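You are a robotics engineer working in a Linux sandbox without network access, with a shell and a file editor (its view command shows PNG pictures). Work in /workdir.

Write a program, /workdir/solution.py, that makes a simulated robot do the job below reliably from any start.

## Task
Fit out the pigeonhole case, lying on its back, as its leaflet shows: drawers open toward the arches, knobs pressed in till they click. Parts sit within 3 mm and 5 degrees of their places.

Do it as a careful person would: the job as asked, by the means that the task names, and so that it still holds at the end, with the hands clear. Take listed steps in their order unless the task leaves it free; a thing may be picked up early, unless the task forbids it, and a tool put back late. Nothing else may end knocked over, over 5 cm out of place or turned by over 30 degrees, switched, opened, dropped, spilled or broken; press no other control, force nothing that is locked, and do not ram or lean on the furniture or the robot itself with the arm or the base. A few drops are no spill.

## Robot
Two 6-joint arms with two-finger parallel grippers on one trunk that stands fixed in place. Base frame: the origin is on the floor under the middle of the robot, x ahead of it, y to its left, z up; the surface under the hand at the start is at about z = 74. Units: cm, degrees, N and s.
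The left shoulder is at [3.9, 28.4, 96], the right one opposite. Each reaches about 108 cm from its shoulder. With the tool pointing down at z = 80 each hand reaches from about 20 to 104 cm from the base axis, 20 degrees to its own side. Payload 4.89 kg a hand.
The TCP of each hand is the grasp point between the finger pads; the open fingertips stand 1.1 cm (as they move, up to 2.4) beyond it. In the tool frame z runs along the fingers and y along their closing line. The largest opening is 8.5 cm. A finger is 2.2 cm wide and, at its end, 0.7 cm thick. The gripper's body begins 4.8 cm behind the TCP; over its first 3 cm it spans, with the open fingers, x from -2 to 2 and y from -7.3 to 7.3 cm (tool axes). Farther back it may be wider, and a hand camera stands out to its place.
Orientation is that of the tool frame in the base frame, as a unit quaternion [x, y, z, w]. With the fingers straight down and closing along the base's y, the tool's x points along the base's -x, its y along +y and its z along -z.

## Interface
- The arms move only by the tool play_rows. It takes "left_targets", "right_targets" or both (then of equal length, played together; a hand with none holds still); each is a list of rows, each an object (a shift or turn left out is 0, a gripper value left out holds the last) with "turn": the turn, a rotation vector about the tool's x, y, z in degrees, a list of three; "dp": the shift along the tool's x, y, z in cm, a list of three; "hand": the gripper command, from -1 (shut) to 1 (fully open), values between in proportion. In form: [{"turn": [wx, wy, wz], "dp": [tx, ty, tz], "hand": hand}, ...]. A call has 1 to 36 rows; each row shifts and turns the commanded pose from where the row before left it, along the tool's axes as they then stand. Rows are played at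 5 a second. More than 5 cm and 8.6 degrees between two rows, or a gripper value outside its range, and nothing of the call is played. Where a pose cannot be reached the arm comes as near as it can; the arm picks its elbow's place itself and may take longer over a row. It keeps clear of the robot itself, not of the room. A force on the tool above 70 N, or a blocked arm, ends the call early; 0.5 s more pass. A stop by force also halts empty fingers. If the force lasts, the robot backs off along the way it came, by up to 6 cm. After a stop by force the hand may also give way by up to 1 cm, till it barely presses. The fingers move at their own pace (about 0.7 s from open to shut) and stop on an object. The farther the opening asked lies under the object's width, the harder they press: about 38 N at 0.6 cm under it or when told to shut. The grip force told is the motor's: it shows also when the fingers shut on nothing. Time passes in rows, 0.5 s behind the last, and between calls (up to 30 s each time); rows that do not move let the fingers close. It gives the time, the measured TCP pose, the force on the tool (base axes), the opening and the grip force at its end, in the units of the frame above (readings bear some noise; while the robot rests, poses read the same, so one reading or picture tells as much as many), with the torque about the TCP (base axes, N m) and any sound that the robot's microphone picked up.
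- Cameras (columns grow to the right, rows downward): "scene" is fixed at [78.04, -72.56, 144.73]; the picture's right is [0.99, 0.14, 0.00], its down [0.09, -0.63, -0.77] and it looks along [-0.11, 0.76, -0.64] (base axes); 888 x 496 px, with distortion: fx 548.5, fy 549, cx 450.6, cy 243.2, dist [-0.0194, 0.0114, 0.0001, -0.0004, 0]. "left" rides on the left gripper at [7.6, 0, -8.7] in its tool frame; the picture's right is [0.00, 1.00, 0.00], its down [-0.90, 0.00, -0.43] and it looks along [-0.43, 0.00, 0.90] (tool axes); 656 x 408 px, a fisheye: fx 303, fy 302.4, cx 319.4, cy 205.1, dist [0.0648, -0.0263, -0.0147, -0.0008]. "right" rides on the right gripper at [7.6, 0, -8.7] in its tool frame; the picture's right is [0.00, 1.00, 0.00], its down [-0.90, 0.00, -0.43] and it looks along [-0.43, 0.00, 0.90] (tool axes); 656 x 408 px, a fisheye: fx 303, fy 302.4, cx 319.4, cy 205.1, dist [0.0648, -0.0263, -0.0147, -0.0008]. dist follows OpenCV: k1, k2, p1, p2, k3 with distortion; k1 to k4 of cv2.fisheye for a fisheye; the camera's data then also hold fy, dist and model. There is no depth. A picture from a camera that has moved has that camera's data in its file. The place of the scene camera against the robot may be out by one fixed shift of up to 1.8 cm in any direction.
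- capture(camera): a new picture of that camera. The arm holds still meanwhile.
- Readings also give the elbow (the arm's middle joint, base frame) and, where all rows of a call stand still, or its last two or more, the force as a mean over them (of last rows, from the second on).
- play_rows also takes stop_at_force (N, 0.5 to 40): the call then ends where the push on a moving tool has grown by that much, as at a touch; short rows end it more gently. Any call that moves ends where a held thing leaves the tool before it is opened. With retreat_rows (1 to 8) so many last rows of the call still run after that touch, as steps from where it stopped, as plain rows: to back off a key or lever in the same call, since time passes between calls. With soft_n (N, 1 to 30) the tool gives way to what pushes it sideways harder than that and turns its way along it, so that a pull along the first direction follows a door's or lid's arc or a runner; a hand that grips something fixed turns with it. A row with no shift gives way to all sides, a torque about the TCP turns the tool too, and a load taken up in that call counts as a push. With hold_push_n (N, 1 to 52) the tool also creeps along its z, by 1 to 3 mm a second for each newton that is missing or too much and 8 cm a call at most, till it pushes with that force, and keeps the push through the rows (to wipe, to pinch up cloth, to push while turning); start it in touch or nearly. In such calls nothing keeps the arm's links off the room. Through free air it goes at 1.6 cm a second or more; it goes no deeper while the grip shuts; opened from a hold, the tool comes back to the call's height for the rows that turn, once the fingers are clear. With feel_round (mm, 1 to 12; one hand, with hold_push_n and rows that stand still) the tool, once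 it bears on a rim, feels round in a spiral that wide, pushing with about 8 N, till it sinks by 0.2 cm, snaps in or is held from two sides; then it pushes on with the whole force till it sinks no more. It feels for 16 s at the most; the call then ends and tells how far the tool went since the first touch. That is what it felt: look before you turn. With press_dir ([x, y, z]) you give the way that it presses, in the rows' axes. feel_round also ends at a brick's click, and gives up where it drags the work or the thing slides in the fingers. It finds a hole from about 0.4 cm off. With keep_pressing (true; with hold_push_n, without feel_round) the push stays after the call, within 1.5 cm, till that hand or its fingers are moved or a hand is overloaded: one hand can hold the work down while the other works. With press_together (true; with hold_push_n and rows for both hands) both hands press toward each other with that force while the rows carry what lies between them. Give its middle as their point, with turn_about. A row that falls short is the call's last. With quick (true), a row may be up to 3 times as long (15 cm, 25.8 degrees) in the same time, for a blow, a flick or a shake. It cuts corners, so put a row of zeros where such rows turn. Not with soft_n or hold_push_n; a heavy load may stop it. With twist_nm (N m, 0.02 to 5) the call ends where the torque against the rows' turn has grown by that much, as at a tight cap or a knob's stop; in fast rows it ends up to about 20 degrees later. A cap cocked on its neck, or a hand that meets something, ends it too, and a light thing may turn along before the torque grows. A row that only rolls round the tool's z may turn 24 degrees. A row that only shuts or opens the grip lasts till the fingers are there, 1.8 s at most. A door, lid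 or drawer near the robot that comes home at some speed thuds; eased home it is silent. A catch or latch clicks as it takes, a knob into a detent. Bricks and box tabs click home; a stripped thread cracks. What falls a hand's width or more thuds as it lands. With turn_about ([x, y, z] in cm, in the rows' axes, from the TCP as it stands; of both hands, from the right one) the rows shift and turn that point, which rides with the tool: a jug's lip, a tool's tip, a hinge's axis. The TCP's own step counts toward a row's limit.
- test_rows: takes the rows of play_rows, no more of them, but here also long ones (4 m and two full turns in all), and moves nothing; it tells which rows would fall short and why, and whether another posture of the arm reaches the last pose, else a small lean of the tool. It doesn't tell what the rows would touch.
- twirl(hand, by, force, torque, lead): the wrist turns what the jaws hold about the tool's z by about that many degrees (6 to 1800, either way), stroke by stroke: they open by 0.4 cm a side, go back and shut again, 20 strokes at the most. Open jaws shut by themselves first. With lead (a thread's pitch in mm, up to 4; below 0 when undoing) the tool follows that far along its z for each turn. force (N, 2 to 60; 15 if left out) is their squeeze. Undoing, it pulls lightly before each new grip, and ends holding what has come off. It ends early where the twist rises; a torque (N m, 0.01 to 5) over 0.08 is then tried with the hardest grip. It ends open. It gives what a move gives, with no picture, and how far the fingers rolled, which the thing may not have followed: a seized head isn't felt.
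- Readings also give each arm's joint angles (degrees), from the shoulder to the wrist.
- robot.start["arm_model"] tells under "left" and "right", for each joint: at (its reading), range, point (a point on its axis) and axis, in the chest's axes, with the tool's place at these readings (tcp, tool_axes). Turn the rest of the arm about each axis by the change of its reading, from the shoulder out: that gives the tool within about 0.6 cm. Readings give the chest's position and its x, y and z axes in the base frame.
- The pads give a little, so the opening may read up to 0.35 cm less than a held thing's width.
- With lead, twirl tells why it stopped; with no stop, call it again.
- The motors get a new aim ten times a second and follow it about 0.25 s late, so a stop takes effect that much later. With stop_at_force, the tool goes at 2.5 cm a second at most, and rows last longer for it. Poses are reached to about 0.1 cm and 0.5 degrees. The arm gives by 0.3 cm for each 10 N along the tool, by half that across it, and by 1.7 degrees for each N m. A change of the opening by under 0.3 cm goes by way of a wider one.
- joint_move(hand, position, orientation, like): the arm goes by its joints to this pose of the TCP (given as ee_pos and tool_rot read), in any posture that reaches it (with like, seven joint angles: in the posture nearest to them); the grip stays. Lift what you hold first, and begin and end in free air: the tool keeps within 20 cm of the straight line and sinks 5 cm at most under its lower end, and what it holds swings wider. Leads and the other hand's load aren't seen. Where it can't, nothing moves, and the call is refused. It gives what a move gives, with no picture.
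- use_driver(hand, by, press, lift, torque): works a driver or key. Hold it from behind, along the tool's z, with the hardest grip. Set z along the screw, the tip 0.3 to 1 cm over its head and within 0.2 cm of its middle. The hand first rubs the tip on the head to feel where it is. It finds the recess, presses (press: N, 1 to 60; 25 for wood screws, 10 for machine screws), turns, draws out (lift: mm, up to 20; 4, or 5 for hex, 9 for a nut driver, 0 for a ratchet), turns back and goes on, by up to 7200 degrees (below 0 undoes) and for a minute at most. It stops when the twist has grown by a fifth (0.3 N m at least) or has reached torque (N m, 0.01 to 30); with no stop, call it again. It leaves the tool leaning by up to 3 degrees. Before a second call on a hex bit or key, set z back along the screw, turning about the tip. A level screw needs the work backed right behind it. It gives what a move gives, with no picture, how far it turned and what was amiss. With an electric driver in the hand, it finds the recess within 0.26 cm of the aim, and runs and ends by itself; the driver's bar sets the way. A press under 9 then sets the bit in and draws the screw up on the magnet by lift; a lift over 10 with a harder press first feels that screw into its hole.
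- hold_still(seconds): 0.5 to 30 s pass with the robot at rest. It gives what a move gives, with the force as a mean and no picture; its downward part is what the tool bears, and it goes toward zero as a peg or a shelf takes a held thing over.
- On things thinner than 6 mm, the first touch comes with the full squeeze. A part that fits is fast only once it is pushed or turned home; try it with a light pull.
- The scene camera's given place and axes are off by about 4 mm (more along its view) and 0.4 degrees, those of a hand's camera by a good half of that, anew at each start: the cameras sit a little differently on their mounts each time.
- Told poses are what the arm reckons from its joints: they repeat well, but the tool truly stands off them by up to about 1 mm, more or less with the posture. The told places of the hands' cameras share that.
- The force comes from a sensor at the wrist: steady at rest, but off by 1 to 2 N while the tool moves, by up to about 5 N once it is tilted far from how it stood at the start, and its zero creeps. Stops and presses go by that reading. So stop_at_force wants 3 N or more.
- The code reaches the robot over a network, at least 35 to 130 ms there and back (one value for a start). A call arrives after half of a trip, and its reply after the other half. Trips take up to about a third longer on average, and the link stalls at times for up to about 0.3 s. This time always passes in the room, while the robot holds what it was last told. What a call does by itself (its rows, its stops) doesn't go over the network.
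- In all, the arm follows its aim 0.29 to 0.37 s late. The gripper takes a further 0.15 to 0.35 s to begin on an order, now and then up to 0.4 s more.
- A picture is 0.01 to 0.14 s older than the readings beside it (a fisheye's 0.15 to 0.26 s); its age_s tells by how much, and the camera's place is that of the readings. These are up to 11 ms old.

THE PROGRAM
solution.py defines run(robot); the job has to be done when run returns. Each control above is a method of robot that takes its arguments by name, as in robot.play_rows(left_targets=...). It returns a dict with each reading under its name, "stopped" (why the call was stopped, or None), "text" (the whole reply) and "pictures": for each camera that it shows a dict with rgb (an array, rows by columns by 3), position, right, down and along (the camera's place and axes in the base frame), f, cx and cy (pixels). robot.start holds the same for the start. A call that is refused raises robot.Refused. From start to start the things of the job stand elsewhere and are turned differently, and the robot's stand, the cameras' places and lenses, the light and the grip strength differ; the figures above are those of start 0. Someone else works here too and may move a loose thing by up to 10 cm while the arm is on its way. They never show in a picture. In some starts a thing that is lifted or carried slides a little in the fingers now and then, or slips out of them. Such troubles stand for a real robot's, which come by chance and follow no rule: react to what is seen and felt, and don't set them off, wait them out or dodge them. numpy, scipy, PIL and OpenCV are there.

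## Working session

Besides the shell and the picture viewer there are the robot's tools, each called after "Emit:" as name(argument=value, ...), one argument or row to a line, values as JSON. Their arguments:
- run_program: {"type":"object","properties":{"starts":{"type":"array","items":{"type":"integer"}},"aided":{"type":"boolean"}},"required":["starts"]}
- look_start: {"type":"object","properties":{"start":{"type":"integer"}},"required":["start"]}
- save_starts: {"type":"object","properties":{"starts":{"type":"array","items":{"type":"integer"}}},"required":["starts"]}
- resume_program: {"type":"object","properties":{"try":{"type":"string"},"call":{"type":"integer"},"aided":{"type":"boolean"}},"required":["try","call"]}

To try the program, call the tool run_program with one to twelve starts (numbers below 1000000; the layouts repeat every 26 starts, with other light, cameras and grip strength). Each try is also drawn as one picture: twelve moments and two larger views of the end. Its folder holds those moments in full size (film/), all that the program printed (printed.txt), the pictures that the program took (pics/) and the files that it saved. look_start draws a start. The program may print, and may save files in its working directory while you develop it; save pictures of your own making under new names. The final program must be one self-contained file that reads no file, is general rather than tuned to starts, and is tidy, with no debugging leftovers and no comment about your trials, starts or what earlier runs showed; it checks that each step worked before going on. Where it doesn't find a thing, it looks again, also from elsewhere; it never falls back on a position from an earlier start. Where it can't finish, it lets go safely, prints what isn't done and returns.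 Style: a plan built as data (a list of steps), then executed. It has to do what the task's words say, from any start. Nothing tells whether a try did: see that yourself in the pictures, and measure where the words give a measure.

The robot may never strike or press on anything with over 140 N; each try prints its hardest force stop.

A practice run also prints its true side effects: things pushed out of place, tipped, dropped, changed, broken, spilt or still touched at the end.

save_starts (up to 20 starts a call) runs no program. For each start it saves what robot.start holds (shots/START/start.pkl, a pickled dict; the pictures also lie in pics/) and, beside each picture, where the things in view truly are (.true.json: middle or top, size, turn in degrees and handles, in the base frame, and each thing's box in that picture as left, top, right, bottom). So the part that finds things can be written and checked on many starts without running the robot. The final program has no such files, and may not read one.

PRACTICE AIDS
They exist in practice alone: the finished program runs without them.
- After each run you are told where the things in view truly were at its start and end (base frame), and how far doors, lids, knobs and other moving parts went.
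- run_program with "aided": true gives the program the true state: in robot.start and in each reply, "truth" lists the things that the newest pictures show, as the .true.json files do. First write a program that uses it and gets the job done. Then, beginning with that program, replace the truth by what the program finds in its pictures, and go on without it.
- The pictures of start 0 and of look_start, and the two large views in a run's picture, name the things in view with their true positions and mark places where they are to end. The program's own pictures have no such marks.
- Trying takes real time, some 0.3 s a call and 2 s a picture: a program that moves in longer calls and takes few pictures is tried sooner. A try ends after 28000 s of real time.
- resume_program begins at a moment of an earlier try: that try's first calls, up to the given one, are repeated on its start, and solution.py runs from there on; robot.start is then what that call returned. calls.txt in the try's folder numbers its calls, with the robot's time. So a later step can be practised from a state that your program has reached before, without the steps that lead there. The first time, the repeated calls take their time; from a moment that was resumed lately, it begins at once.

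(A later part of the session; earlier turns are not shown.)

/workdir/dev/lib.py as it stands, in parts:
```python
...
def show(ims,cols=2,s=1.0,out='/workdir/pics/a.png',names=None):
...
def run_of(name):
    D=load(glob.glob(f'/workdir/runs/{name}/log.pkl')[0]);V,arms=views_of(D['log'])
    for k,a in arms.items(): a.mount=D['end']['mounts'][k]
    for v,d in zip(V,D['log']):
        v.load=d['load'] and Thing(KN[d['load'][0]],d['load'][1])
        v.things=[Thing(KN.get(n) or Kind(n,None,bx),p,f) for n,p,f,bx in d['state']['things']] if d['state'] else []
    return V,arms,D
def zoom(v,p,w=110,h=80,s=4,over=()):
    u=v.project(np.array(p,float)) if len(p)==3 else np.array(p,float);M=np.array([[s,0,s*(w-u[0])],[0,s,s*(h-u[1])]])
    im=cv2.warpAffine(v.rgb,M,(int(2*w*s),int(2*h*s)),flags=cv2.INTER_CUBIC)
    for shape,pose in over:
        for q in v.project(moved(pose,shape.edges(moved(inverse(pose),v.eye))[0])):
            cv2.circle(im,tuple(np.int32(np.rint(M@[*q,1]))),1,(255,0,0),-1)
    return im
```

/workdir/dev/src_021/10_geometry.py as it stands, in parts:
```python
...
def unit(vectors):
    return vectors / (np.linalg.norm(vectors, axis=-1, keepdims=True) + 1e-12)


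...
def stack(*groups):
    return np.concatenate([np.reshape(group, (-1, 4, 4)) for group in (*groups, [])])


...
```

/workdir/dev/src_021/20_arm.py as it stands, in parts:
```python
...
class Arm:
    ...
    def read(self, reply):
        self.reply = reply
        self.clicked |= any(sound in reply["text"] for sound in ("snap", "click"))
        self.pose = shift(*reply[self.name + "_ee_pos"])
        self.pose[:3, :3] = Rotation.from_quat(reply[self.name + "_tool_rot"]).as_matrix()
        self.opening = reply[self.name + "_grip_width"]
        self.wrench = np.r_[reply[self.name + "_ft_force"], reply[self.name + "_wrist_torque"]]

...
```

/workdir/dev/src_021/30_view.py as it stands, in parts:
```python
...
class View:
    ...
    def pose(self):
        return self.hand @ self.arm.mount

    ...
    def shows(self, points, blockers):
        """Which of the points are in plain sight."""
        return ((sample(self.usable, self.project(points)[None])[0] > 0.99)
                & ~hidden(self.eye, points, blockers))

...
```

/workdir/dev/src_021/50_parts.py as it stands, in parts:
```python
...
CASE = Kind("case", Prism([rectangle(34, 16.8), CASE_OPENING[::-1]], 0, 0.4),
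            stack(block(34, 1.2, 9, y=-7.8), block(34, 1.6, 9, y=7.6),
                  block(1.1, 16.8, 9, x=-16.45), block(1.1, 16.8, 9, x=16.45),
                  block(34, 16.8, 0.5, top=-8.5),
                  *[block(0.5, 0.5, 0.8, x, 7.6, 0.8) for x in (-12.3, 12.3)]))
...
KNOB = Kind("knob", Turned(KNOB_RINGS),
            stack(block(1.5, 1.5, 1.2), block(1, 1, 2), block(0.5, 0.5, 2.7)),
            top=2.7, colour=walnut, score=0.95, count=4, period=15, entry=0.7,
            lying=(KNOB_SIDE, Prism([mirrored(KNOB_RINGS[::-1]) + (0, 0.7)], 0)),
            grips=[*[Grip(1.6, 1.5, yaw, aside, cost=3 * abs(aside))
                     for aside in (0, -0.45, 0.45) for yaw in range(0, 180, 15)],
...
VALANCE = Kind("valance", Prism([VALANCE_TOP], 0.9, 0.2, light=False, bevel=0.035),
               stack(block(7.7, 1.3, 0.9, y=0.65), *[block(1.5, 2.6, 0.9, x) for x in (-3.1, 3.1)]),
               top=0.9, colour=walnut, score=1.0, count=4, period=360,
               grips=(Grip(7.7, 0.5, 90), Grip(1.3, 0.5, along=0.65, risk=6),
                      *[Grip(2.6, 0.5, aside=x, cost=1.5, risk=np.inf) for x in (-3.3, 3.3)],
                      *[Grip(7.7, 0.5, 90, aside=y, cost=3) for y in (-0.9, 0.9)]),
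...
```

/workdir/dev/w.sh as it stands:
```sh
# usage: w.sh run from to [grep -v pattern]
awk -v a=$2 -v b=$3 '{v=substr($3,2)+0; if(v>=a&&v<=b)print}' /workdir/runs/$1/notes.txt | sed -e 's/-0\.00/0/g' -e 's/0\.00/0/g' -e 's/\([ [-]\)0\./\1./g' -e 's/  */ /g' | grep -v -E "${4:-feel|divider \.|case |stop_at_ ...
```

View /workdir/pics/a.png

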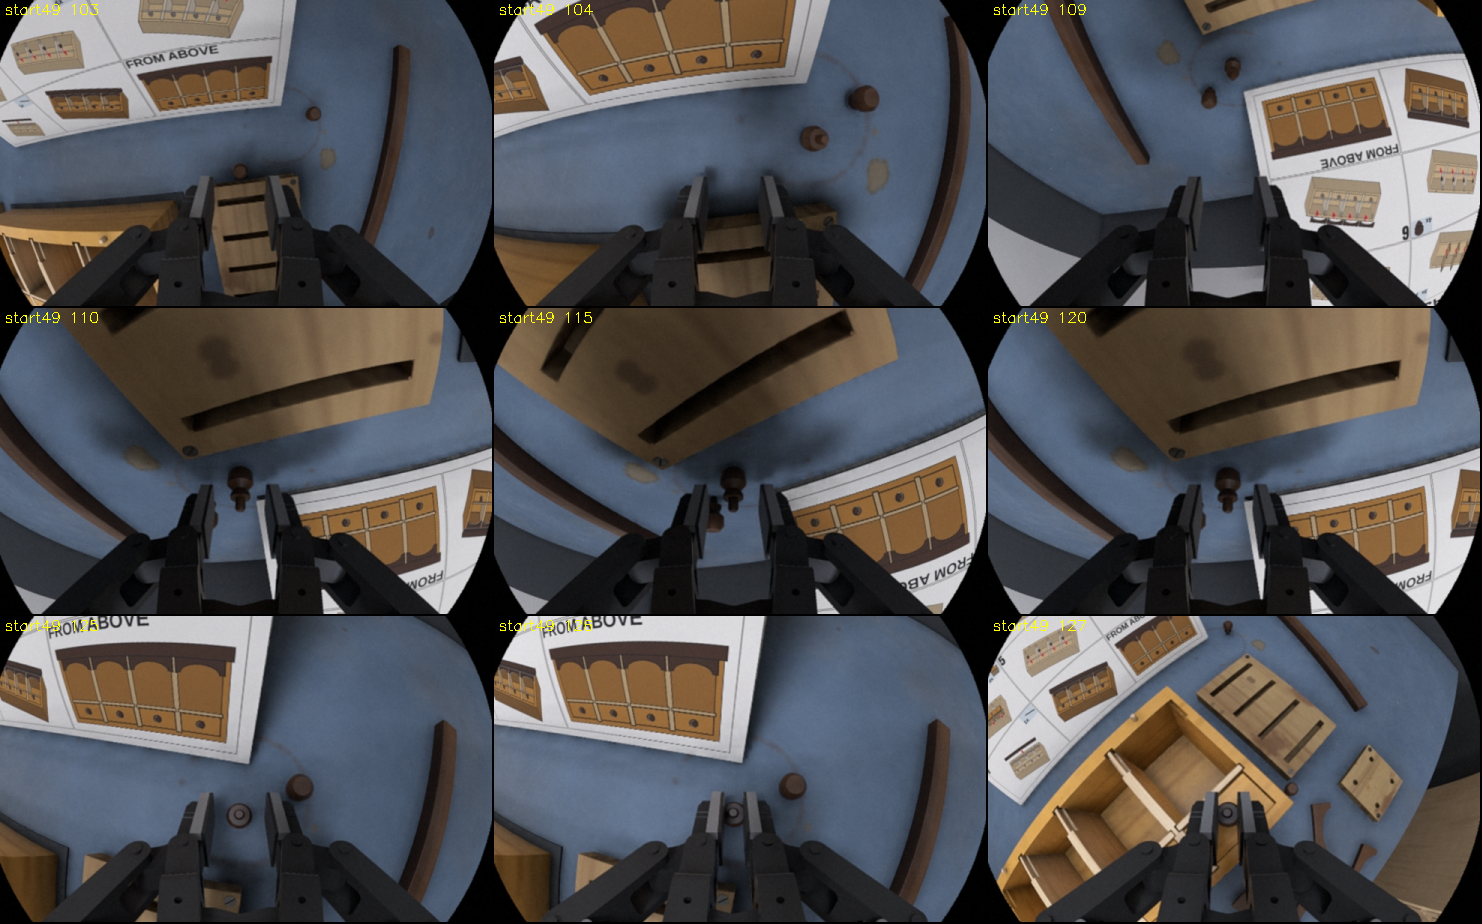

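```bash
cd /workdir; export OMP_NUM_THREADS=1; cat > dev/t64.py <<'E'
exec(open('/workdir/dev/lib.py').read())
def note(*a): pass
V,arms,D=run_of('021_start49')
ids=[103,104,105,106,107,108,109,110,114,115,124,125]
ims=[zoom(V[i],(99.9,-2.5,75),40,40,4) for i in ids]
show(ims,4,1,names=ids)
for i in ids: print(i,V[i].eye,unit(V[i].eye-(99.9,-2.5,75)))
E
python dev/t64.py;  sh dev/w.sh 021_start49 104 124 "xx" | grep cand | head -30
```

```text
103 [ 97.56   1.87 100.27] [-0.09  0.17  0.98]
104 [97.56  1.87 88.45] [-0.16  0.31  0.94]
105 [ 75.84   4.57 108.4 ] [-0.58  0.17  0.8 ]
106 [ 83.51 -14.64 108.45] [-0.42 -0.31  0.85]
107 [ 80.59 -13.93 108.41] [-0.48 -0.28  0.83]
108 [ 90.23  26.89 105.92] [-0.22  0.67  0.71]
109 [89.32 -7.51 93.07] [-0.49 -0.23  0.84]
110 [89.27 -7.11 81.64] [-0.8  -0.34  0.5 ]
114 [88.5  -4.37 93.31] [-0.53 -0.09  0.85]
115 [88.4  -4.08 81.56] [-0.86 -0.12  0.49]
124 [ 99.53  -3.07 100.98] [-0.01 -0.02  1.  ]
125 [99.81 -2.91 89.25] [-0.01 -0.03  1.  ]
1222s c763 v108 cand knob 2.10 1.39 .48 [99.79 -2.56 76.70]
1222s c763 v108 cand knob 2.10 1.08 .22 [70.39 -13.46 76.70]
1222s c763 v108 cand knob 2.10 1.04 .41 [69.16 -19.46 76.70]
1222s c763 v108 cand knob 2.10 1.01 .36 [67.20 -18.91 76.70]
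1222s c763 v108 cand knob .70 1.22 .58 [99.60 -2.71 74.96]
1274s c783 v113 cand knob 2.10 1.47 .51 [99.90 -2.58 76.70]
1274s c783 v113 cand knob 2.10 1.24 .39 [75.63 -16.04 76.70]
1274s c783 v113 cand knob 2.10 1.17 .78 [65.97 -11.74 76.70]
1274s c783 v113 cand knob 2.10 1.09 .37 [73.01 -14.81 76.70]
1274s c783 v113 cand knob 2.10 .97 .45 [68.84 -10.47 76.70]
1274s c783 v113 cand knob .70 1.17 .59 [99.60 -2.43 74.89]
1312s c801 v118 cand knob 2.10 1.52 .56 [99.88 -2.58 76.70]
1312s c801 v118 cand knob 2.10 1.18 .69 [65.89 -11.77 76.70]
1312s c801 v118 cand knob 2.10 1.16 .46 [75.23 -15.98 76.70]
1312s c801 v118 cand knob 2.10 1.04 .46 [73.99 -15.23 76.70]
1312s c801 v118 cand knob 2.10 1.03 .31 [72.37 -15.37 76.70]
1312s c801 v118 cand knob 2.10 1.01 .41 [68.69 -10.60 76.70]
1312s c801 v118 cand knob .70 1.15 .61 [99.80 -2.82 74.85]
1348s c819 v123 cand knob 2.10 1.53 .57 [99.91 -2.55 76.70]
1348s c819 v123 cand knob 2.10 1.26 .51 [75.54 -16.07 76.70]
1348s c819 v123 cand knob 2.10 1.17 .66 [65.92 -11.76 76.70]
1348s c819 v123 cand knob 2.10 1.02 .39 [68.78 -10.59 76.70]
1348s c819 v123 cand knob 2.10 1.00 .33 [72.10 -15.36 76.70]
1348s c819 v123 cand knob 2.10 1.00 .38 [73.05 -14.82 76.70]
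1348s c819 v123 cand knob .70 1.16 .59 [99.64 -2.43 74.90]
```

View /workdir/pics/a.png

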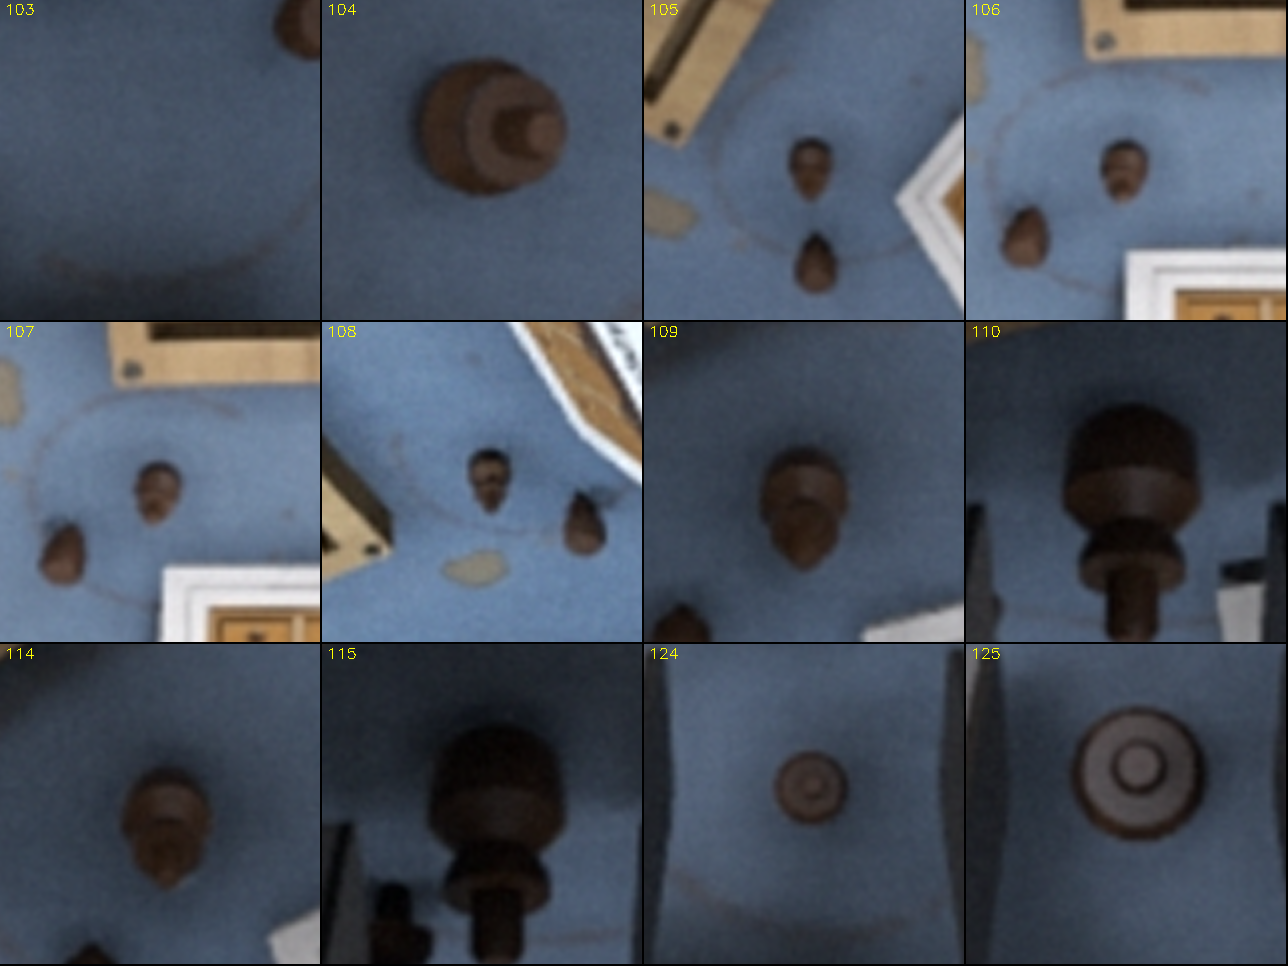

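```bash
cd /workdir; export OMP_NUM_THREADS=1; cat > dev/t64.py <<'E'
exec(open('/workdir/dev/lib.py').read())
def note(*a): pass
V,arms,D=run_of('021_start49')
print([(t.pose[:3,3],round(t.tilt)) for t in V[103].things if t.kind is KNOB])
p=np.array((94.3,-.6,75.2))
ids=[i for i in range(2,104) if V[i].shows(p[None],stack(*[t.boxes for t in V[i].things if t.kind is not KNOB]))[0] and np.linalg.norm(V[i].eye-p)<36]
ids=sorted(ids,key=lambda i:np.linalg.norm(V[i].eye-p))[:12]
show([zoom(V[i],p,30,30,5) for i in ids],4,1,names=ids)
for i in ids: print(i,V[i].eye,unit(V[i].eye-p))
E
python dev/t64.py
```

```text
[(array([94.3 , -0.58, 76.7 ]), 0), (array([ 76.81, -10.55,  76.7 ]), 0), (array([103.94,  -3.11,  76.7 ]), 0), (array([ 64.11, -10.99,  74.9 ]), 80)]
75 [84.85  3.95 88.63] [-0.55  0.27  0.79]
74 [84.75  3.81 88.75] [-0.56  0.26  0.79]
73 [84.74  3.65 95.32] [-0.42  0.19  0.89]
103 [ 97.56   1.87 100.27] [0.13 0.1  0.99]
67 [ 93.61 -10.79  99.36] [-0.03 -0.39  0.92]
16 [ 74.54   6.54 100.95] [-0.59  0.21  0.77]
22 [ 71.15   4.38 100.71] [-0.67  0.14  0.73]
```

View /workdir/pics/a.png

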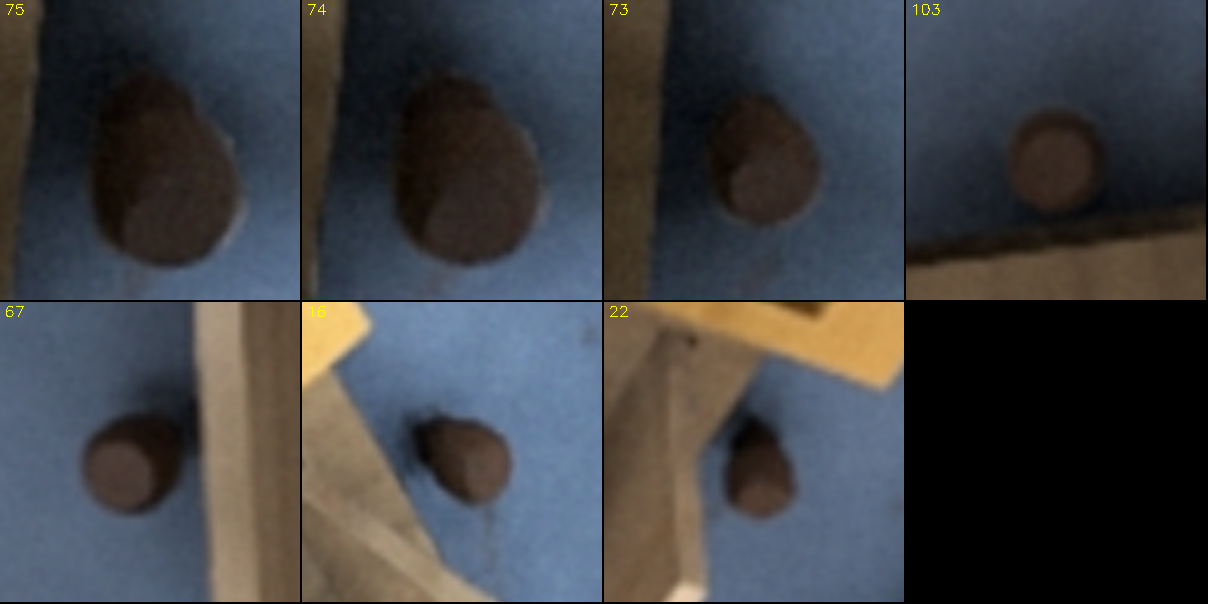

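```bash
cd /workdir; for k in divider slat drawer knob cornice; do echo "== $k: $(python dev/t63.py $k 021 | wc -l)"; python dev/t63.py $k 021 | grep -E "R.*R|P.*P|~|TROUBLE|S\.[0-4]|S0|K14|H[^ ]*,-\.[1-9]" | cut -c1-170; done
```

```text
== divider: 36
021_26 v32 (1.0,2.6,90 L0 p.92 p.84 S.75(-.01,0) H.69(0,-.02,.4) H.80(0,-.02,-.3) R-.05 P-.02 =.88
021_27 v33 (1.0,2.6,90 L0 p.92 p.83 S.79(.01,-.02) TROUBLE
021_27 v45 (1.0,2.6,90 L7 p.78 p.51 S.57(-.03,.05) H.67(.04,0,.0) H.57(.03,0,-.8) ~ ~ R8.40 H.54(.01,0,-.9) ~ ~ R8.28 H.37(.01,0,-.4) ~ ~ R8.21 H.33(0,0,.5) ~ ~ R8.27 H.4
021_31 v33 (1.0,2.6,90 L0 p.91 p.86 S.86(.01,-.02) H.84(.01,-.02,.2) H.88(0,0,-.1) R.01 P-.11 =.83
021_31 v39 (1.0,2.6,90 L0 p.89 p.85 S.92(0,-.05) H.95(.02,-.01,-.1) H.92(0,-.01,.1) R.01 P-.03 =.88
021_36 v29 (1.0,2.6,90 L0 p.93 p.84 S.96(-.06,.01) H.91(.01,-.01,-.1) H.90(-.01,0,-.2) ~ R-.02 P-.05 =.87
021_36 v35 (1.0,2.6,90 L0 p.97 p.84 S.93(-.04,0) H.78(0,0,.1) H.58(-.01,.01,-.2) R.02 P-.03 =.83
021_39 v21 (1.0,2.6,90 L0 p.95 p.87 S.86(-.03,-.02) H.91(.03,-.02,-.1) H.92(.01,-.02,.1) R-.03 P-.08 =.96
021_39 v27 (1.0,2.6,90 L0 p.94 p.87 S.93(-.03,.01) H.86(.02,-.02,-.1) H.85(0,-.01,-.1) R-.02 P-.07 =.85
021_40 v39 (1.0,2.6,90 L0 p.96 p.86 S.90(-.01,-.02) H.88(-.01,0,.1) H.91(0,.01,-.1) R0 P.01 =.85
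021_42 v38 (1.0,2.6,90 L0 p.98 p.89 S.79(0,.01) H.67(0,0,-.3) H.70(0,0,.0) R.04 P.03 =.94
021_44 v28 (1.0,2.6,90 L0 p.93 p.88 S.92(-.04,-.01) H.75(-.02,.01,.3) H.77(0,0,-.1) R.02 P-.01 =.74
021_44 v34 (1.0,2.6,90 L0 p.94 p.86 S.90(-.01,-.01) H.59(0,-.02,-.1) H.72(0,0,-.0) R-.03 P-.02 =.80
021_44 v40 (1.0,2.6,90 L0 p.97 p.86 S.88(-.03,.01) H.68(0,-.02,-.1) H.74(0,-.02,.0) R-.01 P.01 =.86
021_46 v26 (1.0,2.6,90 L0 p.89 p.71 S.74(.01,.02) H.82(-.01,-.02,.5) H.83(-.01,-.01,-.1) R-.07 P-.08 =.71
021_46 v32 (1.0,2.6,90 L0 p.93 p.82 S.93(.01,-.04) H.87(-.03,-.02,.2) H.84(-.01,-.01,-.1) R-.03 P-.10 =.93
021_46 v38 (1.0,2.6,90 L0 p.97 p.82 S.83(-.02,.03) H.89(-.02,-.01,.4) H.88(-.01,.01,-.1) R-.02 P-.09 =.94
021_49 v42 (1.0,2.6,90 L0 p.90 p.75 S.89(-.06,-.02) H.86(0,-.04,-.1) H.90(.01,-.03,.0) R-.06 P-.05 =.84
021_49 v48 (1.0,2.6,90 L0 p.90 p.81 S.95(-.04,-.02) H.92(.01,-.02,.1) H.90(0,-.01,-.1) R-.03 P-.04 =.85
021_50 v35 (1.0,2.6,90 L0 p.92 p.85 S.94(-.02,.01) H.64(.02,-.04,.5) H.77(-.01,-.03,-.1) R-.08 P-.01 =.87
021_50 v41 (1.0,2.6,90 L0 p.74 p.66 S.65(.02,.03) H.73(.06,0,-.5) H.34(0,-.51,.7) ~ R-.30 P-.03 =.67
== slat: 45
021_26 v50 (.6,2.6,0, L0 p.75 p.77 S10(0,-.02) H.85(-.01,-.02,-.1) H.86(0,0,.0) R-.01 P0 =.97
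021_26 v56 (.6,2.6,0, L10 p.99 p.86 S.78(-.03,.01) H.87(.01,0,-.4) H.68(.01,0,-.3) R-.02 P-.02 =10
021_26 v62 (.6,2.6,0, L10 p.85 p.82 S.92(.02,-.02) H.92(.01,0,-.4) H.73(.01,0,-.6) R-.01 P-.03 =10
021_29 v45 (.6,2.6,0, L0 p.90 p.75 S.88(-.03,.01) H.88(-.01,-.02,-.2) H.90(0,0,-.0) R-.03 P.01 =.83
021_29 v51 (.6,2.6,0, L0 p.76 p.82 S.91(-.03,.02) H.90(0,-.02,-.4) H.88(0,0,-.0) R.01 P.01 =.81
021_29 v57 (.6,2.6,0, L0 p.80 p.77 S.86(0,.02) H.92(0,0,-.3) H.91(0,-.01,.0) R-.01 P.01 =10
021_29 v63 (.6,2.6,0, L10 p.77 p.81 S.85(-.04,.02) H.76(0,0,-.3) H.86(0,.01,-.2) R.03 P-.02 =.95
021_31 v51 (.6,2.6,0, L0 p.97 p.94 S.78(-.01,-.01) H.86(-.01,-.02,-.2) H.86(0,-.01,.0) R-.04 P-.08 =10
021_31 v57 (.6,2.6,0, L0 p.88 p.88 S.75(-.02,0) TROUBLE
021_36 v41 (.6,2.6,0, L0 p.81 p.70 S.79(-.04,.04) H.82(0,-.02,-.2) H.72(0,0,-.0) R-.01 P-.03 =.83
021_36 v47 (.6,2.6,0, L0 p.85 p.79 S.82(.03,.04) H.81(-.01,-.02,-.2) H.90(-.01,-.01,.0) R-.04 P-.01 =.97
021_36 v53 (.6,2.6,0, L0 p.82 p.80 S.91(.01,.04) H.87(0,-.01,-.4) H.91(0,-.01,-.0) R-.01 P0 =10
021_36 v59 (.6,2.6,0, L0 p.83 p.83 S.82(0,.04) H.86(0,.01,-.1) H.87(0,.01,-.1) R.01 P-.04 =.97
021_39 v39 (.6,2.6,0, L0 p.78 p.77 S.68(-.05,.01) H.85(-.01,-.02,-.1) H.85(-.01,-.02,-.0) R-.07 P-.10 =.90
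021_39 v45 (.6,2.6,0, L0 p.82 p.85 S.70(-.01,.01) H.84(-.01,-.02,-.1) H.92(0,0,-.1) R-.02 P-.09 =.72
021_39 v51 (.6,2.6,0, L0 p.81 p.81 S.80(0,.02) H.87(0,-.01,-.1) H.88(-.01,0,-.0) R-.02 P-.10 =10
021_39 v57 (.6,2.6,0, L0 p.94 p.85 S.88(-.02,.01) H.92(0,0,-.2) H.89(0,0,-.0) R0 P-.08 =10
021_40 v45 (.6,2.6,0, L0 p.92 p.84 S.84(0,.01) H.83(0,-.01,-.1) H.83(0,0,.0) R-.03 P.06 =10
021_40 v51 (.6,2.6,0, L10 p.99 p.89 S.86(-.02,-.03) H.84(.01,0,-.3) H.78(.01,-.01,-.7) R.01 P.08 =.84
021_40 v57 (.6,2.6,0, L10 p10 p.87 S.90(.02,-.02) H.86(.01,0,-.1) H.86(.02,-.02,-1.0) ~ R.01 P.08 =.95
021_42 v44 (.6,2.6,0, L10 p.99 p.85 S.83(-.02,-.02) H.73(.01,-.26,-.0) H.88(0,0,-.0) R-.25 P.05 =10
021_42 v56 (.6,2.6,0, L10 p.82 p.86 S.88(0,-.03) H.80(0,0,.3) H.86(0,-.01,-.3) R-.04 P.03 =10
021_42 v62 (.6,2.6,0, L20 p.89 p.72 S.60(-.02,0) H.83(0,0,-.2) H.71(0,.01,.1) R-.02 P.05 =10
021_44 v52 (.6,2.6,0, L0 p.84 p.84 S.82(-.01,-.01) H.88(0,.03,-.1) H.84(0,.01,.1) R.08 P0 =.97
021_44 v64 (.6,2.6,0, L0 p.85 p.80 S.86(-.04,-.01) H.72(0,.01,.2) H.68(0,0,.2) ~ R0 P0 =.97
021_46 v44 (.6,2.6,0, L10 p10 p.89 S.93(.01,.01) H.90(.01,0,-.3) H.67(.01,0,-.4) R-.01 P-.11 =.79
021_46 v50 (.6,2.6,0, L10 p.94 p.85 S.98(.01,0) H.74(0,.01,-.3) H.73(0,.01,.0) R0 P-.09 =10
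021_46 v56 (.6,2.6,0, L10 p.84 p.73 S.68(-.01,.01) H.63(0,.02,-.2) H.67(0,.02,-.1) R.01 P-.10 =.90
021_46 v62 (.6,2.6,0, L20 p.91 p.71 S.80(-.02,0) H.57(0,0,.2) H.70(.01,0,.3) ~ R.01 P-.11 =10
021_49 v54 (.6,2.6,0, L0 p.79 p.74 S.91(-.03,0) H.75(-.01,-.02,-.3) H.85(0,0,.0) ~ R-.01 P.03 =.97
021_49 v60 (.6,2.6,0, L0 p.76 p.79 S.79(-.01,.01) H.86(0,-.01,-.4) H.86(0,0,-.1) R-.01 P.02 =.90
021_49 v66 (.6,2.6,0, L10 p.79 p.82 S.97(0,0) H.91(.02,-.01,-.5) H.84(.02,-.03,-.8) ~ R.02 P0 =10
021_49 v72 (.6,2.6,0, L20 p.95 p.88 S.91(0,.02) H.58(0,0,-.3) H.77(0,.01,-.7) R.05 P-.07 =.83
021_50 v47 (.6,2.6,0, L0 p.85 p.81 S.82(.01,.01) H.76(0,-.50,.0) H.92(0,0,.0) ~ R0 P-.04 =.93
021_50 v65 (.6,2.6,0, L10 p.81 p.84 S.85(-.01,.01) H.73(0,0,-.1) H.69(0,0,-.0) R.03 P-.07 =.93
== drawer: 45
021_26 v68 (7.0,1.3,90 L0 p.83 p.80 S.82(-.01,0) H.75(.01,-.06,-.1) H.69(0,-.01,.0) R1.26 P-.01 =.93
021_26 v74 (7.0,1.3,90 L0 p.99 p.85 S.72(0,.04) H.81(-.02,-.08,-.2) H.91(-.01,.01,-.1) R1.33 P.01 =10
021_26 v80 (7.0,1.3,90 L0 p.90 p.71 S.75(-.01,.01) H.84(0,-.06,-.1) H.81(0,-.01,.0) R1.34 P-.01 =.91
021_26 v86 (7.0,1.3,90 L0 p.97 p.88 S.88(-.03,.02) H.73(.01,-.07,-.1) H.68(.01,.01,.1) R1.24 P-.02 =.95
021_29 v69 (7.0,1.3,90 L0 p.83 p.84 S.68(-.02,0) H.82(.02,-.06,-.4) H.85(.02,.01,.1) R1.26 P0 =.95
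021_29 v75 (7.0,1.3,90 L0 p.90 p.74 S.73(0,.01) H.75(0,-.08,-.1) H.81(0,-.01,-.0) R1.24 P-.01 =.82
021_29 v81 (7.0,1.3,90 L0 p.87 p.65 S.62(-.01,.04) H.71(0,-.08,-.1) H.74(0,-.03,-.1) R1.29 P.01 =.91
021_29 v87 (7.0,1.3,90 L0 p.83 p.74 S.62(-.02,.02) H.75(0,-.10,-.2) H.74(0,-.01,.0) R1.28 P.03 =.98
021_31 v81 (7.0,1.3,90 L0 p.99 p.92 S.69(.01,.04) H.81(0,-.08,-.2) H.83(0,-.07,-.1) R1.30 P-.08 =.93
021_31 v87 (7.0,1.3,90 L0 p.87 p.90 S.99(-.01,-.03) TROUBLE
021_31 v99 (7.0,1.3,90 L0 p.94 p.81 S.77(-.02,.01) H.75(.01,-.08,-.1) H.61(.01,-.52,-.7) R1.27 P-.06 =.95
021_31 v105 (7.0,1.3,90 L0 p.84 p.76 S.66(-.01,0) H.74(0,-.05,-.1) H.74(.02,.09,.3) R1.34 P-.08 =.96
021_31 v111 (7.0,1.3,90 L0 p.81 p.83 S.81(0,-.01) H.82(0,-.07,-.1) H.77(.01,.01,.1) R1.33 P-.02 =.89
021_36 v65 (7.0,1.3,90 L0 p.79 p.74 S.67(-.02,0) H.75(.01,-.05,-.2) H.75(.01,-.03,.0) R1.29 P-.02 =.91
021_36 v71 (7.0,1.3,90 L0 p.83 p.73 S.73(.02,-.03) H.66(.01,-.02,-.5) H.74(.01,-.02,.0) R1.30 P-.03 =.93
021_36 v77 (7.0,1.3,90 L0 p.92 p.78 S.63(-.03,.02) H.82(-.01,-.04,-.4) H.75(0,-.01,.1) R1.26 P-.03 =.85
021_36 v83 (7.0,1.3,90 L0 p.91 p.85 S.72(-.01,.02) H.65(.01,-.06,-.2) H.66(.01,0,.2) R1.30 P-.02 =.84
021_39 v63 (7.0,1.3,90 L0 p.98 p.93 S.96(0,.03) H.84(0,-.04,-.3) H.85(0,-.01,.0) R1.26 P-.05 =.98
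021_39 v69 (7.0,1.3,90 L0 p.96 p.87 S.91(.01,.04) H.69(0,-.05,-.1) H.68(-.01,0,-.0) R1.25 P-.06 =10
021_39 v75 (7.0,1.3,90 L0 p.90 p.77 S.80(-.01,.01) H.62(.01,-.05,-.2) H.66(.01,-.02,.1) R1.28 P-.07 =10
021_39 v81 (7.0,1.3,90 L0 p.98 p.92 S.80(.01,.01) H.79(.01,-.04,-.0) H.79(.01,-.02,.1) ~ R1.30 P-.08 =.96
021_40 v69 (7.0,1.3,90 L0 p.68 p.68 S.63(.01,.02) H.80(0,-.05,-.4) H.75(0,-.01,-.0) R1.29 P-.01 =.84
021_40 v75 (7.0,1.3,90 L0 p.77 p.68 S.70(0,.02) H.76(0,-.08,-.1) H.72(.02,.04,.2) R1.29 P.01 =.84
021_40 v81 (7.0,1.3,90 L0 p.99 p.85 S.76(-.01,.01) H.72(0,-.06,-.1) H.66(0,.01,.0) R1.28 P-.01 =10
021_40 v87 (7.0,1.3,90 L0 p.95 p.87 S.79(.02,.06) H.71(.01,-.05,-.2) H.75(.02,.07,.3) R1.35 P.01 =.95
021_42 v68 (7.0,1.3,90 L0 p.84 p.75 S.67(0,.01) H.81(.01,-.06,-.1) H.84(.01,0,.0) R1.27 P.05 =.98
021_42 v86 (7.0,1.3,90 L0 p.72 p.73 S.63(-.01,.02) H.82(.01,-.10,-.0) H.85(.01,-.02,.1) R1.30 P.05 =.91
021_46 v74 (7.0,1.3,90 L0 p.94 p.90 S.85(0,-.01) H.69(0,-.04,.3) H.71(.01,-.02,-.2) R1.26 P-.09 =.88
021_46 v80 (7.0,1.3,90 L0 p.99 p.83 S.81(.01,.04) H.67(.01,-.02,.2) H.69(.01,-.02,-.1) R1.22 P-.09 =.96
021_49 v78 (7.0,1.3,90 L0 p.84 p.76 S.66(-.01,.01) H.85(0,-.06,-.4) H.82(.01,-.03,-.0) R1.35 P-.04 =.98
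021_49 v84 (7.0,1.3,90 L0 p.82 p.82 S.76(0,.03) H.73(.01,-.01,.1) H.73(0,-.06,-.2) R1.27 P-.03 =.87
021_49 v90 (7.0,1.3,90 L0 p.92 p.86 S.90(-.04,0) H.72(.01,-.05,-.1) H.70(.01,.06,.2) R1.26 P-.05 =.96
021_49 v96 (7.0,1.3,90 L0 p.91 p.84 S.79(-.03,-.02) H.73(.01,-.06,-.1) H.77(0,.04,.1) R1.30 P-.06 =.98
021_50 v71 (7.0,1.3,90 L0 p.92 p.79 S.69(.01,.01) H.82(0,-.06,-.2) H.78(.01,-.04,-.0) R1.26 P-.01 =.93
021_50 v77 (7.0,1.3,90 L0 p.90 p.83 S.66(.01,.02) H.79(0,-.07,-.1) H.80(0,-.03,-.0) R1.25 P-.04 =.98
021_50 v83 (7.0,1.3,90 L0 p.85 p.82 S.68(.01,0) H.68(.01,-.02,-.2) H.70(.01,-.05,-.1) R1.31 P-.03 =10
021_50 v89 (7.0,1.3,90 L0 p.89 p.86 S.74(0,.02) H.71(0,-.05,.0) H.73(0,-.03,-.1) R1.30 P-.02 =.89
== knob: 45
021_26 v92 (1.6,1.5,0, L0 p10 p.98 S10(.07,0) H.93(0,0,-.2) H.93(0,0,-.1) R0 K8 =.86
021_26 v98 (1.6,1.5,90 L10 p.93 p.85 S.95(.01,-.03) H.94(0,.01,-.2) H.94(0,0,-.1) R-.02 K8 =.96
021_26 v104 (1.6,1.5,60 L10 p10 p.98 S10(0,-.01) H.89(0,0,-.4) H.81(0,0,-.1) R-.11 =10
021_26 v110 (1.6,1.5,30 L30 p10 p.88 S.93(-.08,-.05) H.90(0,.02,-.3) H.93(0,0,-.2) R0 K8 =.90
021_29 v93 (1.6,1.5,0, L0 p10 p.93 S.86(.04,.01) H.93(0,-.01,-.0) H.93(0,0,-.1) R-.14 =.83
021_31 v123 (1.6,1.5,0, L0 p10 p.97 S10(0,0) H.92(0,-.01,-.2) H.92(0,0,-.1) R-.01 K8 =.87
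021_31 v129 (1.6,1.5,16 L0 p.94 p.88 S10(-.06,.02) H.92(0,-.01,-.2) H.91(0,0,-.1) R-.04 K8 =.83
021_36 v89 (1.6,1.5,60 L0 p10 p.98 S10(0,.03) H.83(0,-.01,-.1) H.90(0,.01,-.2) R-.02 K8 =.95
021_36 v95 (1.6,1.5,0, L0 p10 p.96 S.93(0,.01) H.92(0,-.02,-.5) H.92(0,-.01,-.3) R-.13 =.86
021_36 v101 (1.6,1.5,0, L0 p10 p.96 S.92(-.02,.02) H.91(0,-.01,-.3) H.91(0,0,-.2) R-.02 K8 =.80
021_36 v107 (1.6,1.5,60 L10 p10 p.83 S.79(-.03,-.04) H.87(.01,0,-.8) H.86(0,-.02,-.6) R-.13 =.85
021_39 v93 (1.6,1.5,30 L10 p10 p.91 S10(.04,.02) H.91(0,-.01,.1) H.84(-.01,-.03,-.2) R-.21 =.93
021_39 v99 (1.6,1.5,75 L10 p10 p.84 S.88(.01,-.01) H.89(0,-.04,-.6) H.89(0,0,-.3) R-.19 =.86
021_39 v105 (1.6,1.5,90 L20 p.99 p.80 S.96(.01,-.04) H.65(0,-.01,-.2) H.69(.01,.01,-.0) R-.10 =.97
021_40 v93 (1.6,1.5,0, L0 p10 p.96 S10(0,0) H.92(0,-.01,-.5) H.92(0,0,-.3) R-.13 =.91
021_40 v99 (1.6,1.5,0, L0 p10 p.98 S.94(0,0) H.93(0,-.01,-.4) H.93(0,0,-.1) R-.03 K8 =.74
021_42 v92 (1.6,1.5,0, L0 p10 p.97 S10(.04,.01) H.91(0,0,-.4) H.91(0,0,-.1) R.02 K8 =.80
021_44 v94 (1.6,1.5,0, L0 p10 p.93 S.95(-.04,-.01) H.93(0,-.01,-.1) H.93(0,0,.0) R-.03 K8 =.58
021_44 v100 (1.6,1.5,45 L10 p10 p.99 S10(0,-.01) H.78(0,-.02,-.5) H.84(0,-.03,-.4) R-.13 =.79
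021_44 v106 (1.6,1.5,75 L30 p10 p.89 S.88(-.05,-.13) H.85(0,.03,-.2) H.92(0,.01,-.2) ~ ~ R.58 H.91(0,0,-.3) ~ ~ R.58 H.86(0,.02,-2.7) ~ ~ R.59 H.85(0,.01,-2.7) ~ ~ R.61 H
021_46 v92 (1.6,1.5,0, L0 p10 p.98 S10(.03,-.01) H.92(0,.01,-.2) H.91(0,0,-.1) R-.02 K8 =.82
021_46 v104 (1.6,1.5,0, L0 p10 p.97 S.93(.01,-.01) H.91(0,0,-.2) H.91(0,0,-.1) R-.06 =.85
021_46 v110 (1.6,1.5,0, L0 p10 p.96 S10(0,-.02) H.91(0,.01,-.3) H.91(0,0,-.2) R-.07 =.88
021_49 v102 (1.6,1.5,75 L20 p.90 p.51 TROUBLE
021_49 v108 (1.6,1.5,15 L30 p.45 p.31 TROUBLE
021_49 v113 (1.6,1.5,0, L30 p.46 p.29 TROUBLE
021_49 v118 (1.6,1.5,15 L30 p.49 p.29 TROUBLE
021_49 v123 (1.6,1.5,45 L40 p10 p.54 S0(0,0) H.26(0,0,-.0) H.27(0,0,.0) ~ ~ R.66 H.28(0,0,.0) ~ ~ R.64 H.29(0,0,-.0) ~ ~ R.64 H.30(0,0,.0) ~ ~ R.62 H.23(0,0,-.0) ~ ~ R.62
021_50 v95 (1.6,1.5,0, L0 p10 p.95 S10(.02,0) H.92(0,0,-.1) H.91(0,0,-.0) R-.10 =.75
021_50 v113 (1.6,1.5,45 L40 p10 p.95 S10(0,0) H.80(0,.01,-.1) H.80(0,.01,-.1) R-.02 K8 =10
== cornice: 11
021_26 v143 (2.1,1.05,0 L0 p.73 p.67 S.48(0,-.05) H.42(0,.01,-.6) H.45(0,.01,-.5) ~ R.02 P.15 =.82
021_29 v144 (2.1,1.05,0 L0 p.07 TROUBLE
021_29 v150 (2.1,1.05,0 L0 p.79 p.74 S.57(0,.01) H.51(0,-.02,-.1) H.49(0,-.01,-.1) R-.01 P.12 =.74
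021_31 v165 (2.1,1.05,0 L0 p.83 p.76 S.98(0,-.04) H.42(0,-.06,-.9) H.44(0,-.04,-.0) ~ ~ R.25 P.01 =.64
021_36 v146 (2.1,1.05,0 L0 p.90 p.86 S.77(0,.02) H.46(0,-.05,-.4) H.46(0,-.04,.1) R-.09 P.08 =.82
021_39 v145 (2.1,1.05,0 L0 p.72 p.71 S.75(0,-.02) H.46(0,-.04,-.3) H.47(0,-.03,.1) R-.10 P.02 =.90
021_40 v152 (2.1,1.05,0 L10 p.68 p.66 S.57(0,.02) H.50(0,-.02,.2) H.48(0,0,-.1) R-.04 P.18 =.69
021_42 v143 (2.1,1.05,0 L20 p.89 p.83 S.80(0,-.07) H.66(0,.06,-.1) H.65(0,.04,-.3) R.08 P.13 =.93
021_44 v153 (2.1,1.05,0 L0 p.67 p.65 S.73(0,-.04) H.46(0,-.03,-.2) H.45(0,-.02,.0) R-.06 P.12 =.51
021_46 v140 (2.1,1.05,0 L10 p.66 p.64 S.58(0,.03) H.40(0,-.01,.3) H.42(0,-.01,.3) ~ ~ R.01 P.14 =.70
021_50 v149 (2.1,1.05,0 L0 p.82 p.79 S.86(0,.04) H.44(0,0,-.5) H.46(0,-.01,-.1) ~ ~ R.70 H.46(0,-.01,-.4) ~ ~ R.53 H.44(0,-.02,-.6) ~ ~ R.67 H.44(0,0,-.0) ~ ~ R.51 H.45(0
```

```bash
cd /workdir; export OMP_NUM_THREADS=1; cat > dev/t64.py <<'E'
exec(open('/workdir/dev/lib.py').read())
def note(*a): pass
V,arms,D=run_of('021_start49')
p=np.array((65.9,-11.7,75.2))
ids=[i for i in range(2,124) if V[i].shows(p[None],stack(*[t.boxes for t in V[i].things if t.kind is CASE]))[0]]
ids=sorted(ids,key=lambda i:np.linalg.norm(V[i].eye-p))[:4]+[111,112,113,116]
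show([zoom(V[i],p,50,40,3,[(t.kind.shape,t.pose) for t in V[110].things if t.kind in(KNOB,VALANCE)]) for i in ids],4,1,names=ids)
print([(t.kind.name,t.pose[:3,3]) for t in V[110].things if t.kind in (VALANCE,KNOB)])
E
python dev/t64.py
```

```text
[('valance', array([65.13, -6.78, 74.9 ])), ('valance', array([ 60.15, -11.92,  74.9 ])), ('valance', array([ 65.55, -20.27,  74.9 ])), ('valance', array([ 71.4 , -14.99,  74.9 ])), ('knob', array([ 76.81, -10.55,  76.7 ])), ('knob', array([103.94,  -3.11,  76.7 ])), ('knob', array([ 64.11, -10.99,  74.9 ])), ('knob', array([99.88, -2.5 , 76.7 ]))]
```

View /workdir/pics/a.png

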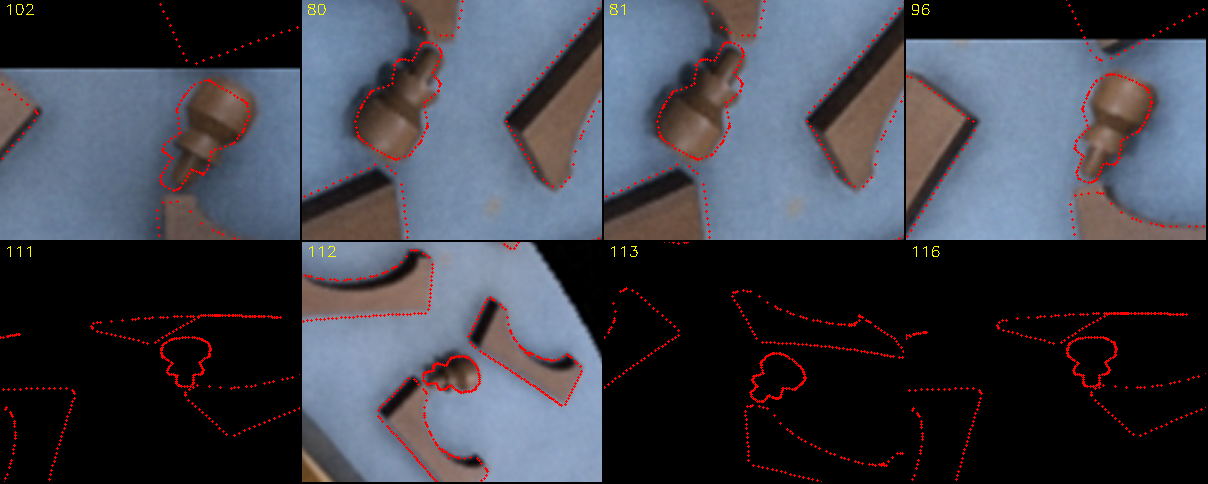

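```bash
cd /workdir; sh dev/w.sh 021_start44 106 123 "feel|case |stop_at_force|cand|shake" | cut -c1-130 | head -60; sh dev/w.sh 021_start50 149 161 "feel|stop_at_force|cand|shake" | cut -c1-130; sh dev/w.sh 021_start50 156 156 xx | grep feel | cut -c1-130 | head -24
```

```text
1388s c795 v106 placed 0 .79 [-.05 .01 0 0 0 0]
1389s c796 v106 move knob 4.10 right [100.49 -10.74 76.70] 0 G(1.6,1.5,75,0,0.0) 75.00 30 3.00
1404s c800 v107 pick 1.00 .96 [-.04 .04 0 0 0 0]
1412s c803 v108 pick .89 .95 [-.02 -.08 0 0 0 0]
1421s c811 v109 shut 1.61 [-.04 0 -.05 0 -.14 0] .88 [-.05 -.13 0 -.05 -.18 0]
1430s c815 v110 held .85 .85 [0 0 .03 -.06 -.16 0]
1430s c815 v110 front .82 [-.08 .04 0 0 0 -.01]
1434s c818 v111 held .92 .92 [0 0 .01 .04 -.17 0]
1434s c818 v111 front .78 [-.09 .03 0 0 0 -.02]
1463s c834 v111 rest 0 0 0 .58
1465s c837 v112 held .91 .91 [0 0 0 -.05 -.27 0]
1465s c837 v112 front .81 [-.07 .05 0 0 0 -.05]
1498s c856 v112 rest 0 0 0 .58
1500s c859 v113 held .86 .83 [0 0 .02 .08 -2.69 0]
1500s c859 v113 front .78 [-.06 .04 0 0 0 -.05]
1534s c879 v113 rest 0 0 1 .59
1537s c882 v114 held .85 .84 [0 0 .01 -.16 -2.68 0]
1537s c882 v114 front .84 [-.08 .04 0 0 0 -.14]
1572s c903 v114 rest 0 0 -1 .61
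1575s c906 v115 held .89 .89 [0 0 .02 .08 -.13 0]
1575s c906 v115 front .70 [-.09 .04 0 0 0 -.08]
1609s c927 v115 rest 0 1 0 .64
1612s c930 v116 held .89 .89 [0 0 -.01 .09 -.21 0]
1612s c930 v116 front .81 [-.08 .05 0 0 0 -.06]
1637s c947 v116 rest 0 -1 0 -.03
1639s c948 v116 > play_rows ['hold_push_n', 'press_dir'] heard: snap
1639s c948 v116 press 8 86.17 [-.40 1.70 8.00 -.04 -.15 -.17]
1644s c952 v117 placed 0 .90 [.10 .10 0 0 0 0]
1645s c953 v117 move knob 12.30 right [68.83 -35.43 76.70] 0 G(1.6,1.5,75,0.45,0.0) 75.00 10 3.44
1655s c957 v118 pick .75 .72 [.01 -.07 0 0 0 0]
1664s c960 v119 pick .68 .57 [-.02 0 0 0 0 0]
1668s c965 v120 shut 1.61 [.03 0 0 0 .12 0] .63 [-.01 -.02 0 .07 .25 0]
1678s c969 v121 held .77 .77 [0 0 -.02 -.03 .48 0]
1678s c969 v121 front 1.00 [-.02 -.03 0 0 0 .13]
1682s c972 v122 held .80 .80 [0 0 -.04 .04 .46 0]
1682s c972 v122 front .96 [-.02 -.04 0 0 0 .16]
1711s c992 v122 rest 0 0 0 -.05
1713s c993 v122 > play_rows ['hold_push_n', 'press_dir'] heard: snap
1713s c993 v122 press 8 86.29 [-1.70 -1.40 7.70 .09 -.15 .04]
1718s c997 v123 placed 0 .76 [.03 .06 0 0 0 0]
1719s c998 v123 move valance -12.30 right [49.81 -18.31 74.90] 0 G(7.7,0.5,90,0.0,0.0) -90 0 0
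1819s c1077 v149 placed -.04 .75 [.13 .17 0 0 0 -.18]
1821s c1078 v149 move cornice 0 right [90.93 -43.09 75.63] 0 G(2.1,1.05,0,0,0) 180 0 0
1849s c1089 v152 pick .82 .83 [-.07 -.01 -.23 0 0 .04]
1858s c1092 v153 pick .79 .44 [0 0 0 0 0 -.03]
1866s c1100 v154 shut 2.21 [.02 0 .01 0 .19 0] .86 [0 .04 0 0 0 0]
1874s c1104 v155 held .44 .44 [0 -.02 0 0 -.45 0]
1874s c1104 v155 case .73 [.02 -.12 0 0 0 -.35]
1878s c1107 v156 held .46 .46 [0 0 -.01 0 -.06 0]
1878s c1107 v156 case .75 [.02 0 0 0 0 -.23]
1912s c1129 v156 rest 0 0 0 .70
1915s c1132 v157 held .46 .46 [0 0 -.01 0 -.37 0]
1915s c1132 v157 case .75 [.01 -.02 0 0 0 -.04]
1946s c1149 v157 rest 0 0 0 .53
1948s c1152 v158 held .44 .44 [0 .01 -.02 0 -.64 0]
1948s c1152 v158 case .75 [0 -.02 0 0 0 .05]
1983s c1173 v158 rest 0 0 1 .67
1986s c1176 v159 held .44 .44 [0 .01 0 0 -.03 0]
1986s c1176 v159 case .74 [.02 .02 0 0 0 -.08]
2027s c1202 v159 rest 0 0 -1 .51
2030s c1205 v160 held .45 .45 [0 -.02 0 0 -.51 0]
2030s c1205 v160 case .72 [-.02 .01 0 0 0 .16]
2061s c1227 v160 rest 0 1 0 -.10
2069s c1232 v160 push .10 [-.80 1.10 .40 -.15 -.12 0]
2071s c1235 v161 placed .10 .58 [0 .10 0 0 0 -.12]
2081s c1239 v161 END
1888s c1115 v156 feel [-.09 -.03 1.06 -.01 -.33 .11] [0 0 0] 0 0
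1889s c1116 v156 feel [.04 -.01 .94 -.01 -.33 .11] [.01 .11 -.40] 1.00 1.08
1890s c1117 v156 feel [.02 -.02 .92 -.10 .24 .11] [0 .08 .10] 1.99 1.09
1892s c1118 v156 feel [0 .07 .83 -.13 -.01 .01] [0 .80 1.50] -8.00 16.03
1893s c1119 v156 feel [0 .07 .83 -.13 -.01 .01] [0 .70 1.50] -6.00 13.22
1895s c1120 v156 feel [.04 .01 .79 -.01 -.33 .37] [-.20 0 3.30] 10.99 22.60
1899s c1121 v156 feel [-.01 .06 .79 .27 -.11 0] [0 .10 1.50] 0 9.78
1900s c1122 v156 feel [-.01 .07 .75 .35 -.32 0] [0 .40 2.30] -2.00 21.33
1902s c1123 v156 feel [0 .08 .75 .35 -.32 0] [0 .20 2.30] -2.00 21.06
1903s c1124 v156 feel [0 .08 .75 .35 -.32 0] [0 .10 2.50] -1.00 22.31
1907s c1125 v156 feel [-.01 .07 .71 .16 -.15 -.10] [0 0 1.20] -1.01 9.98
1908s c1126 v156 feel [-.01 .07 .71 .16 -.15 -.10] [0 0 .90] -.01 9.84
1910s c1127 v156 feel [-.01 .04 .67 .13 -.40 -.10] [0 0 3.40] 1.00 25.64
1911s c1128 v156 feel [-.01 .05 .70 .06 -.19 -.10] [0 0 2.10] .99 19.31
1912s c1129 v156 feel [0 .04 .70 .06 -.19 -.10] [0 .30 2.60] 0 22.71
```

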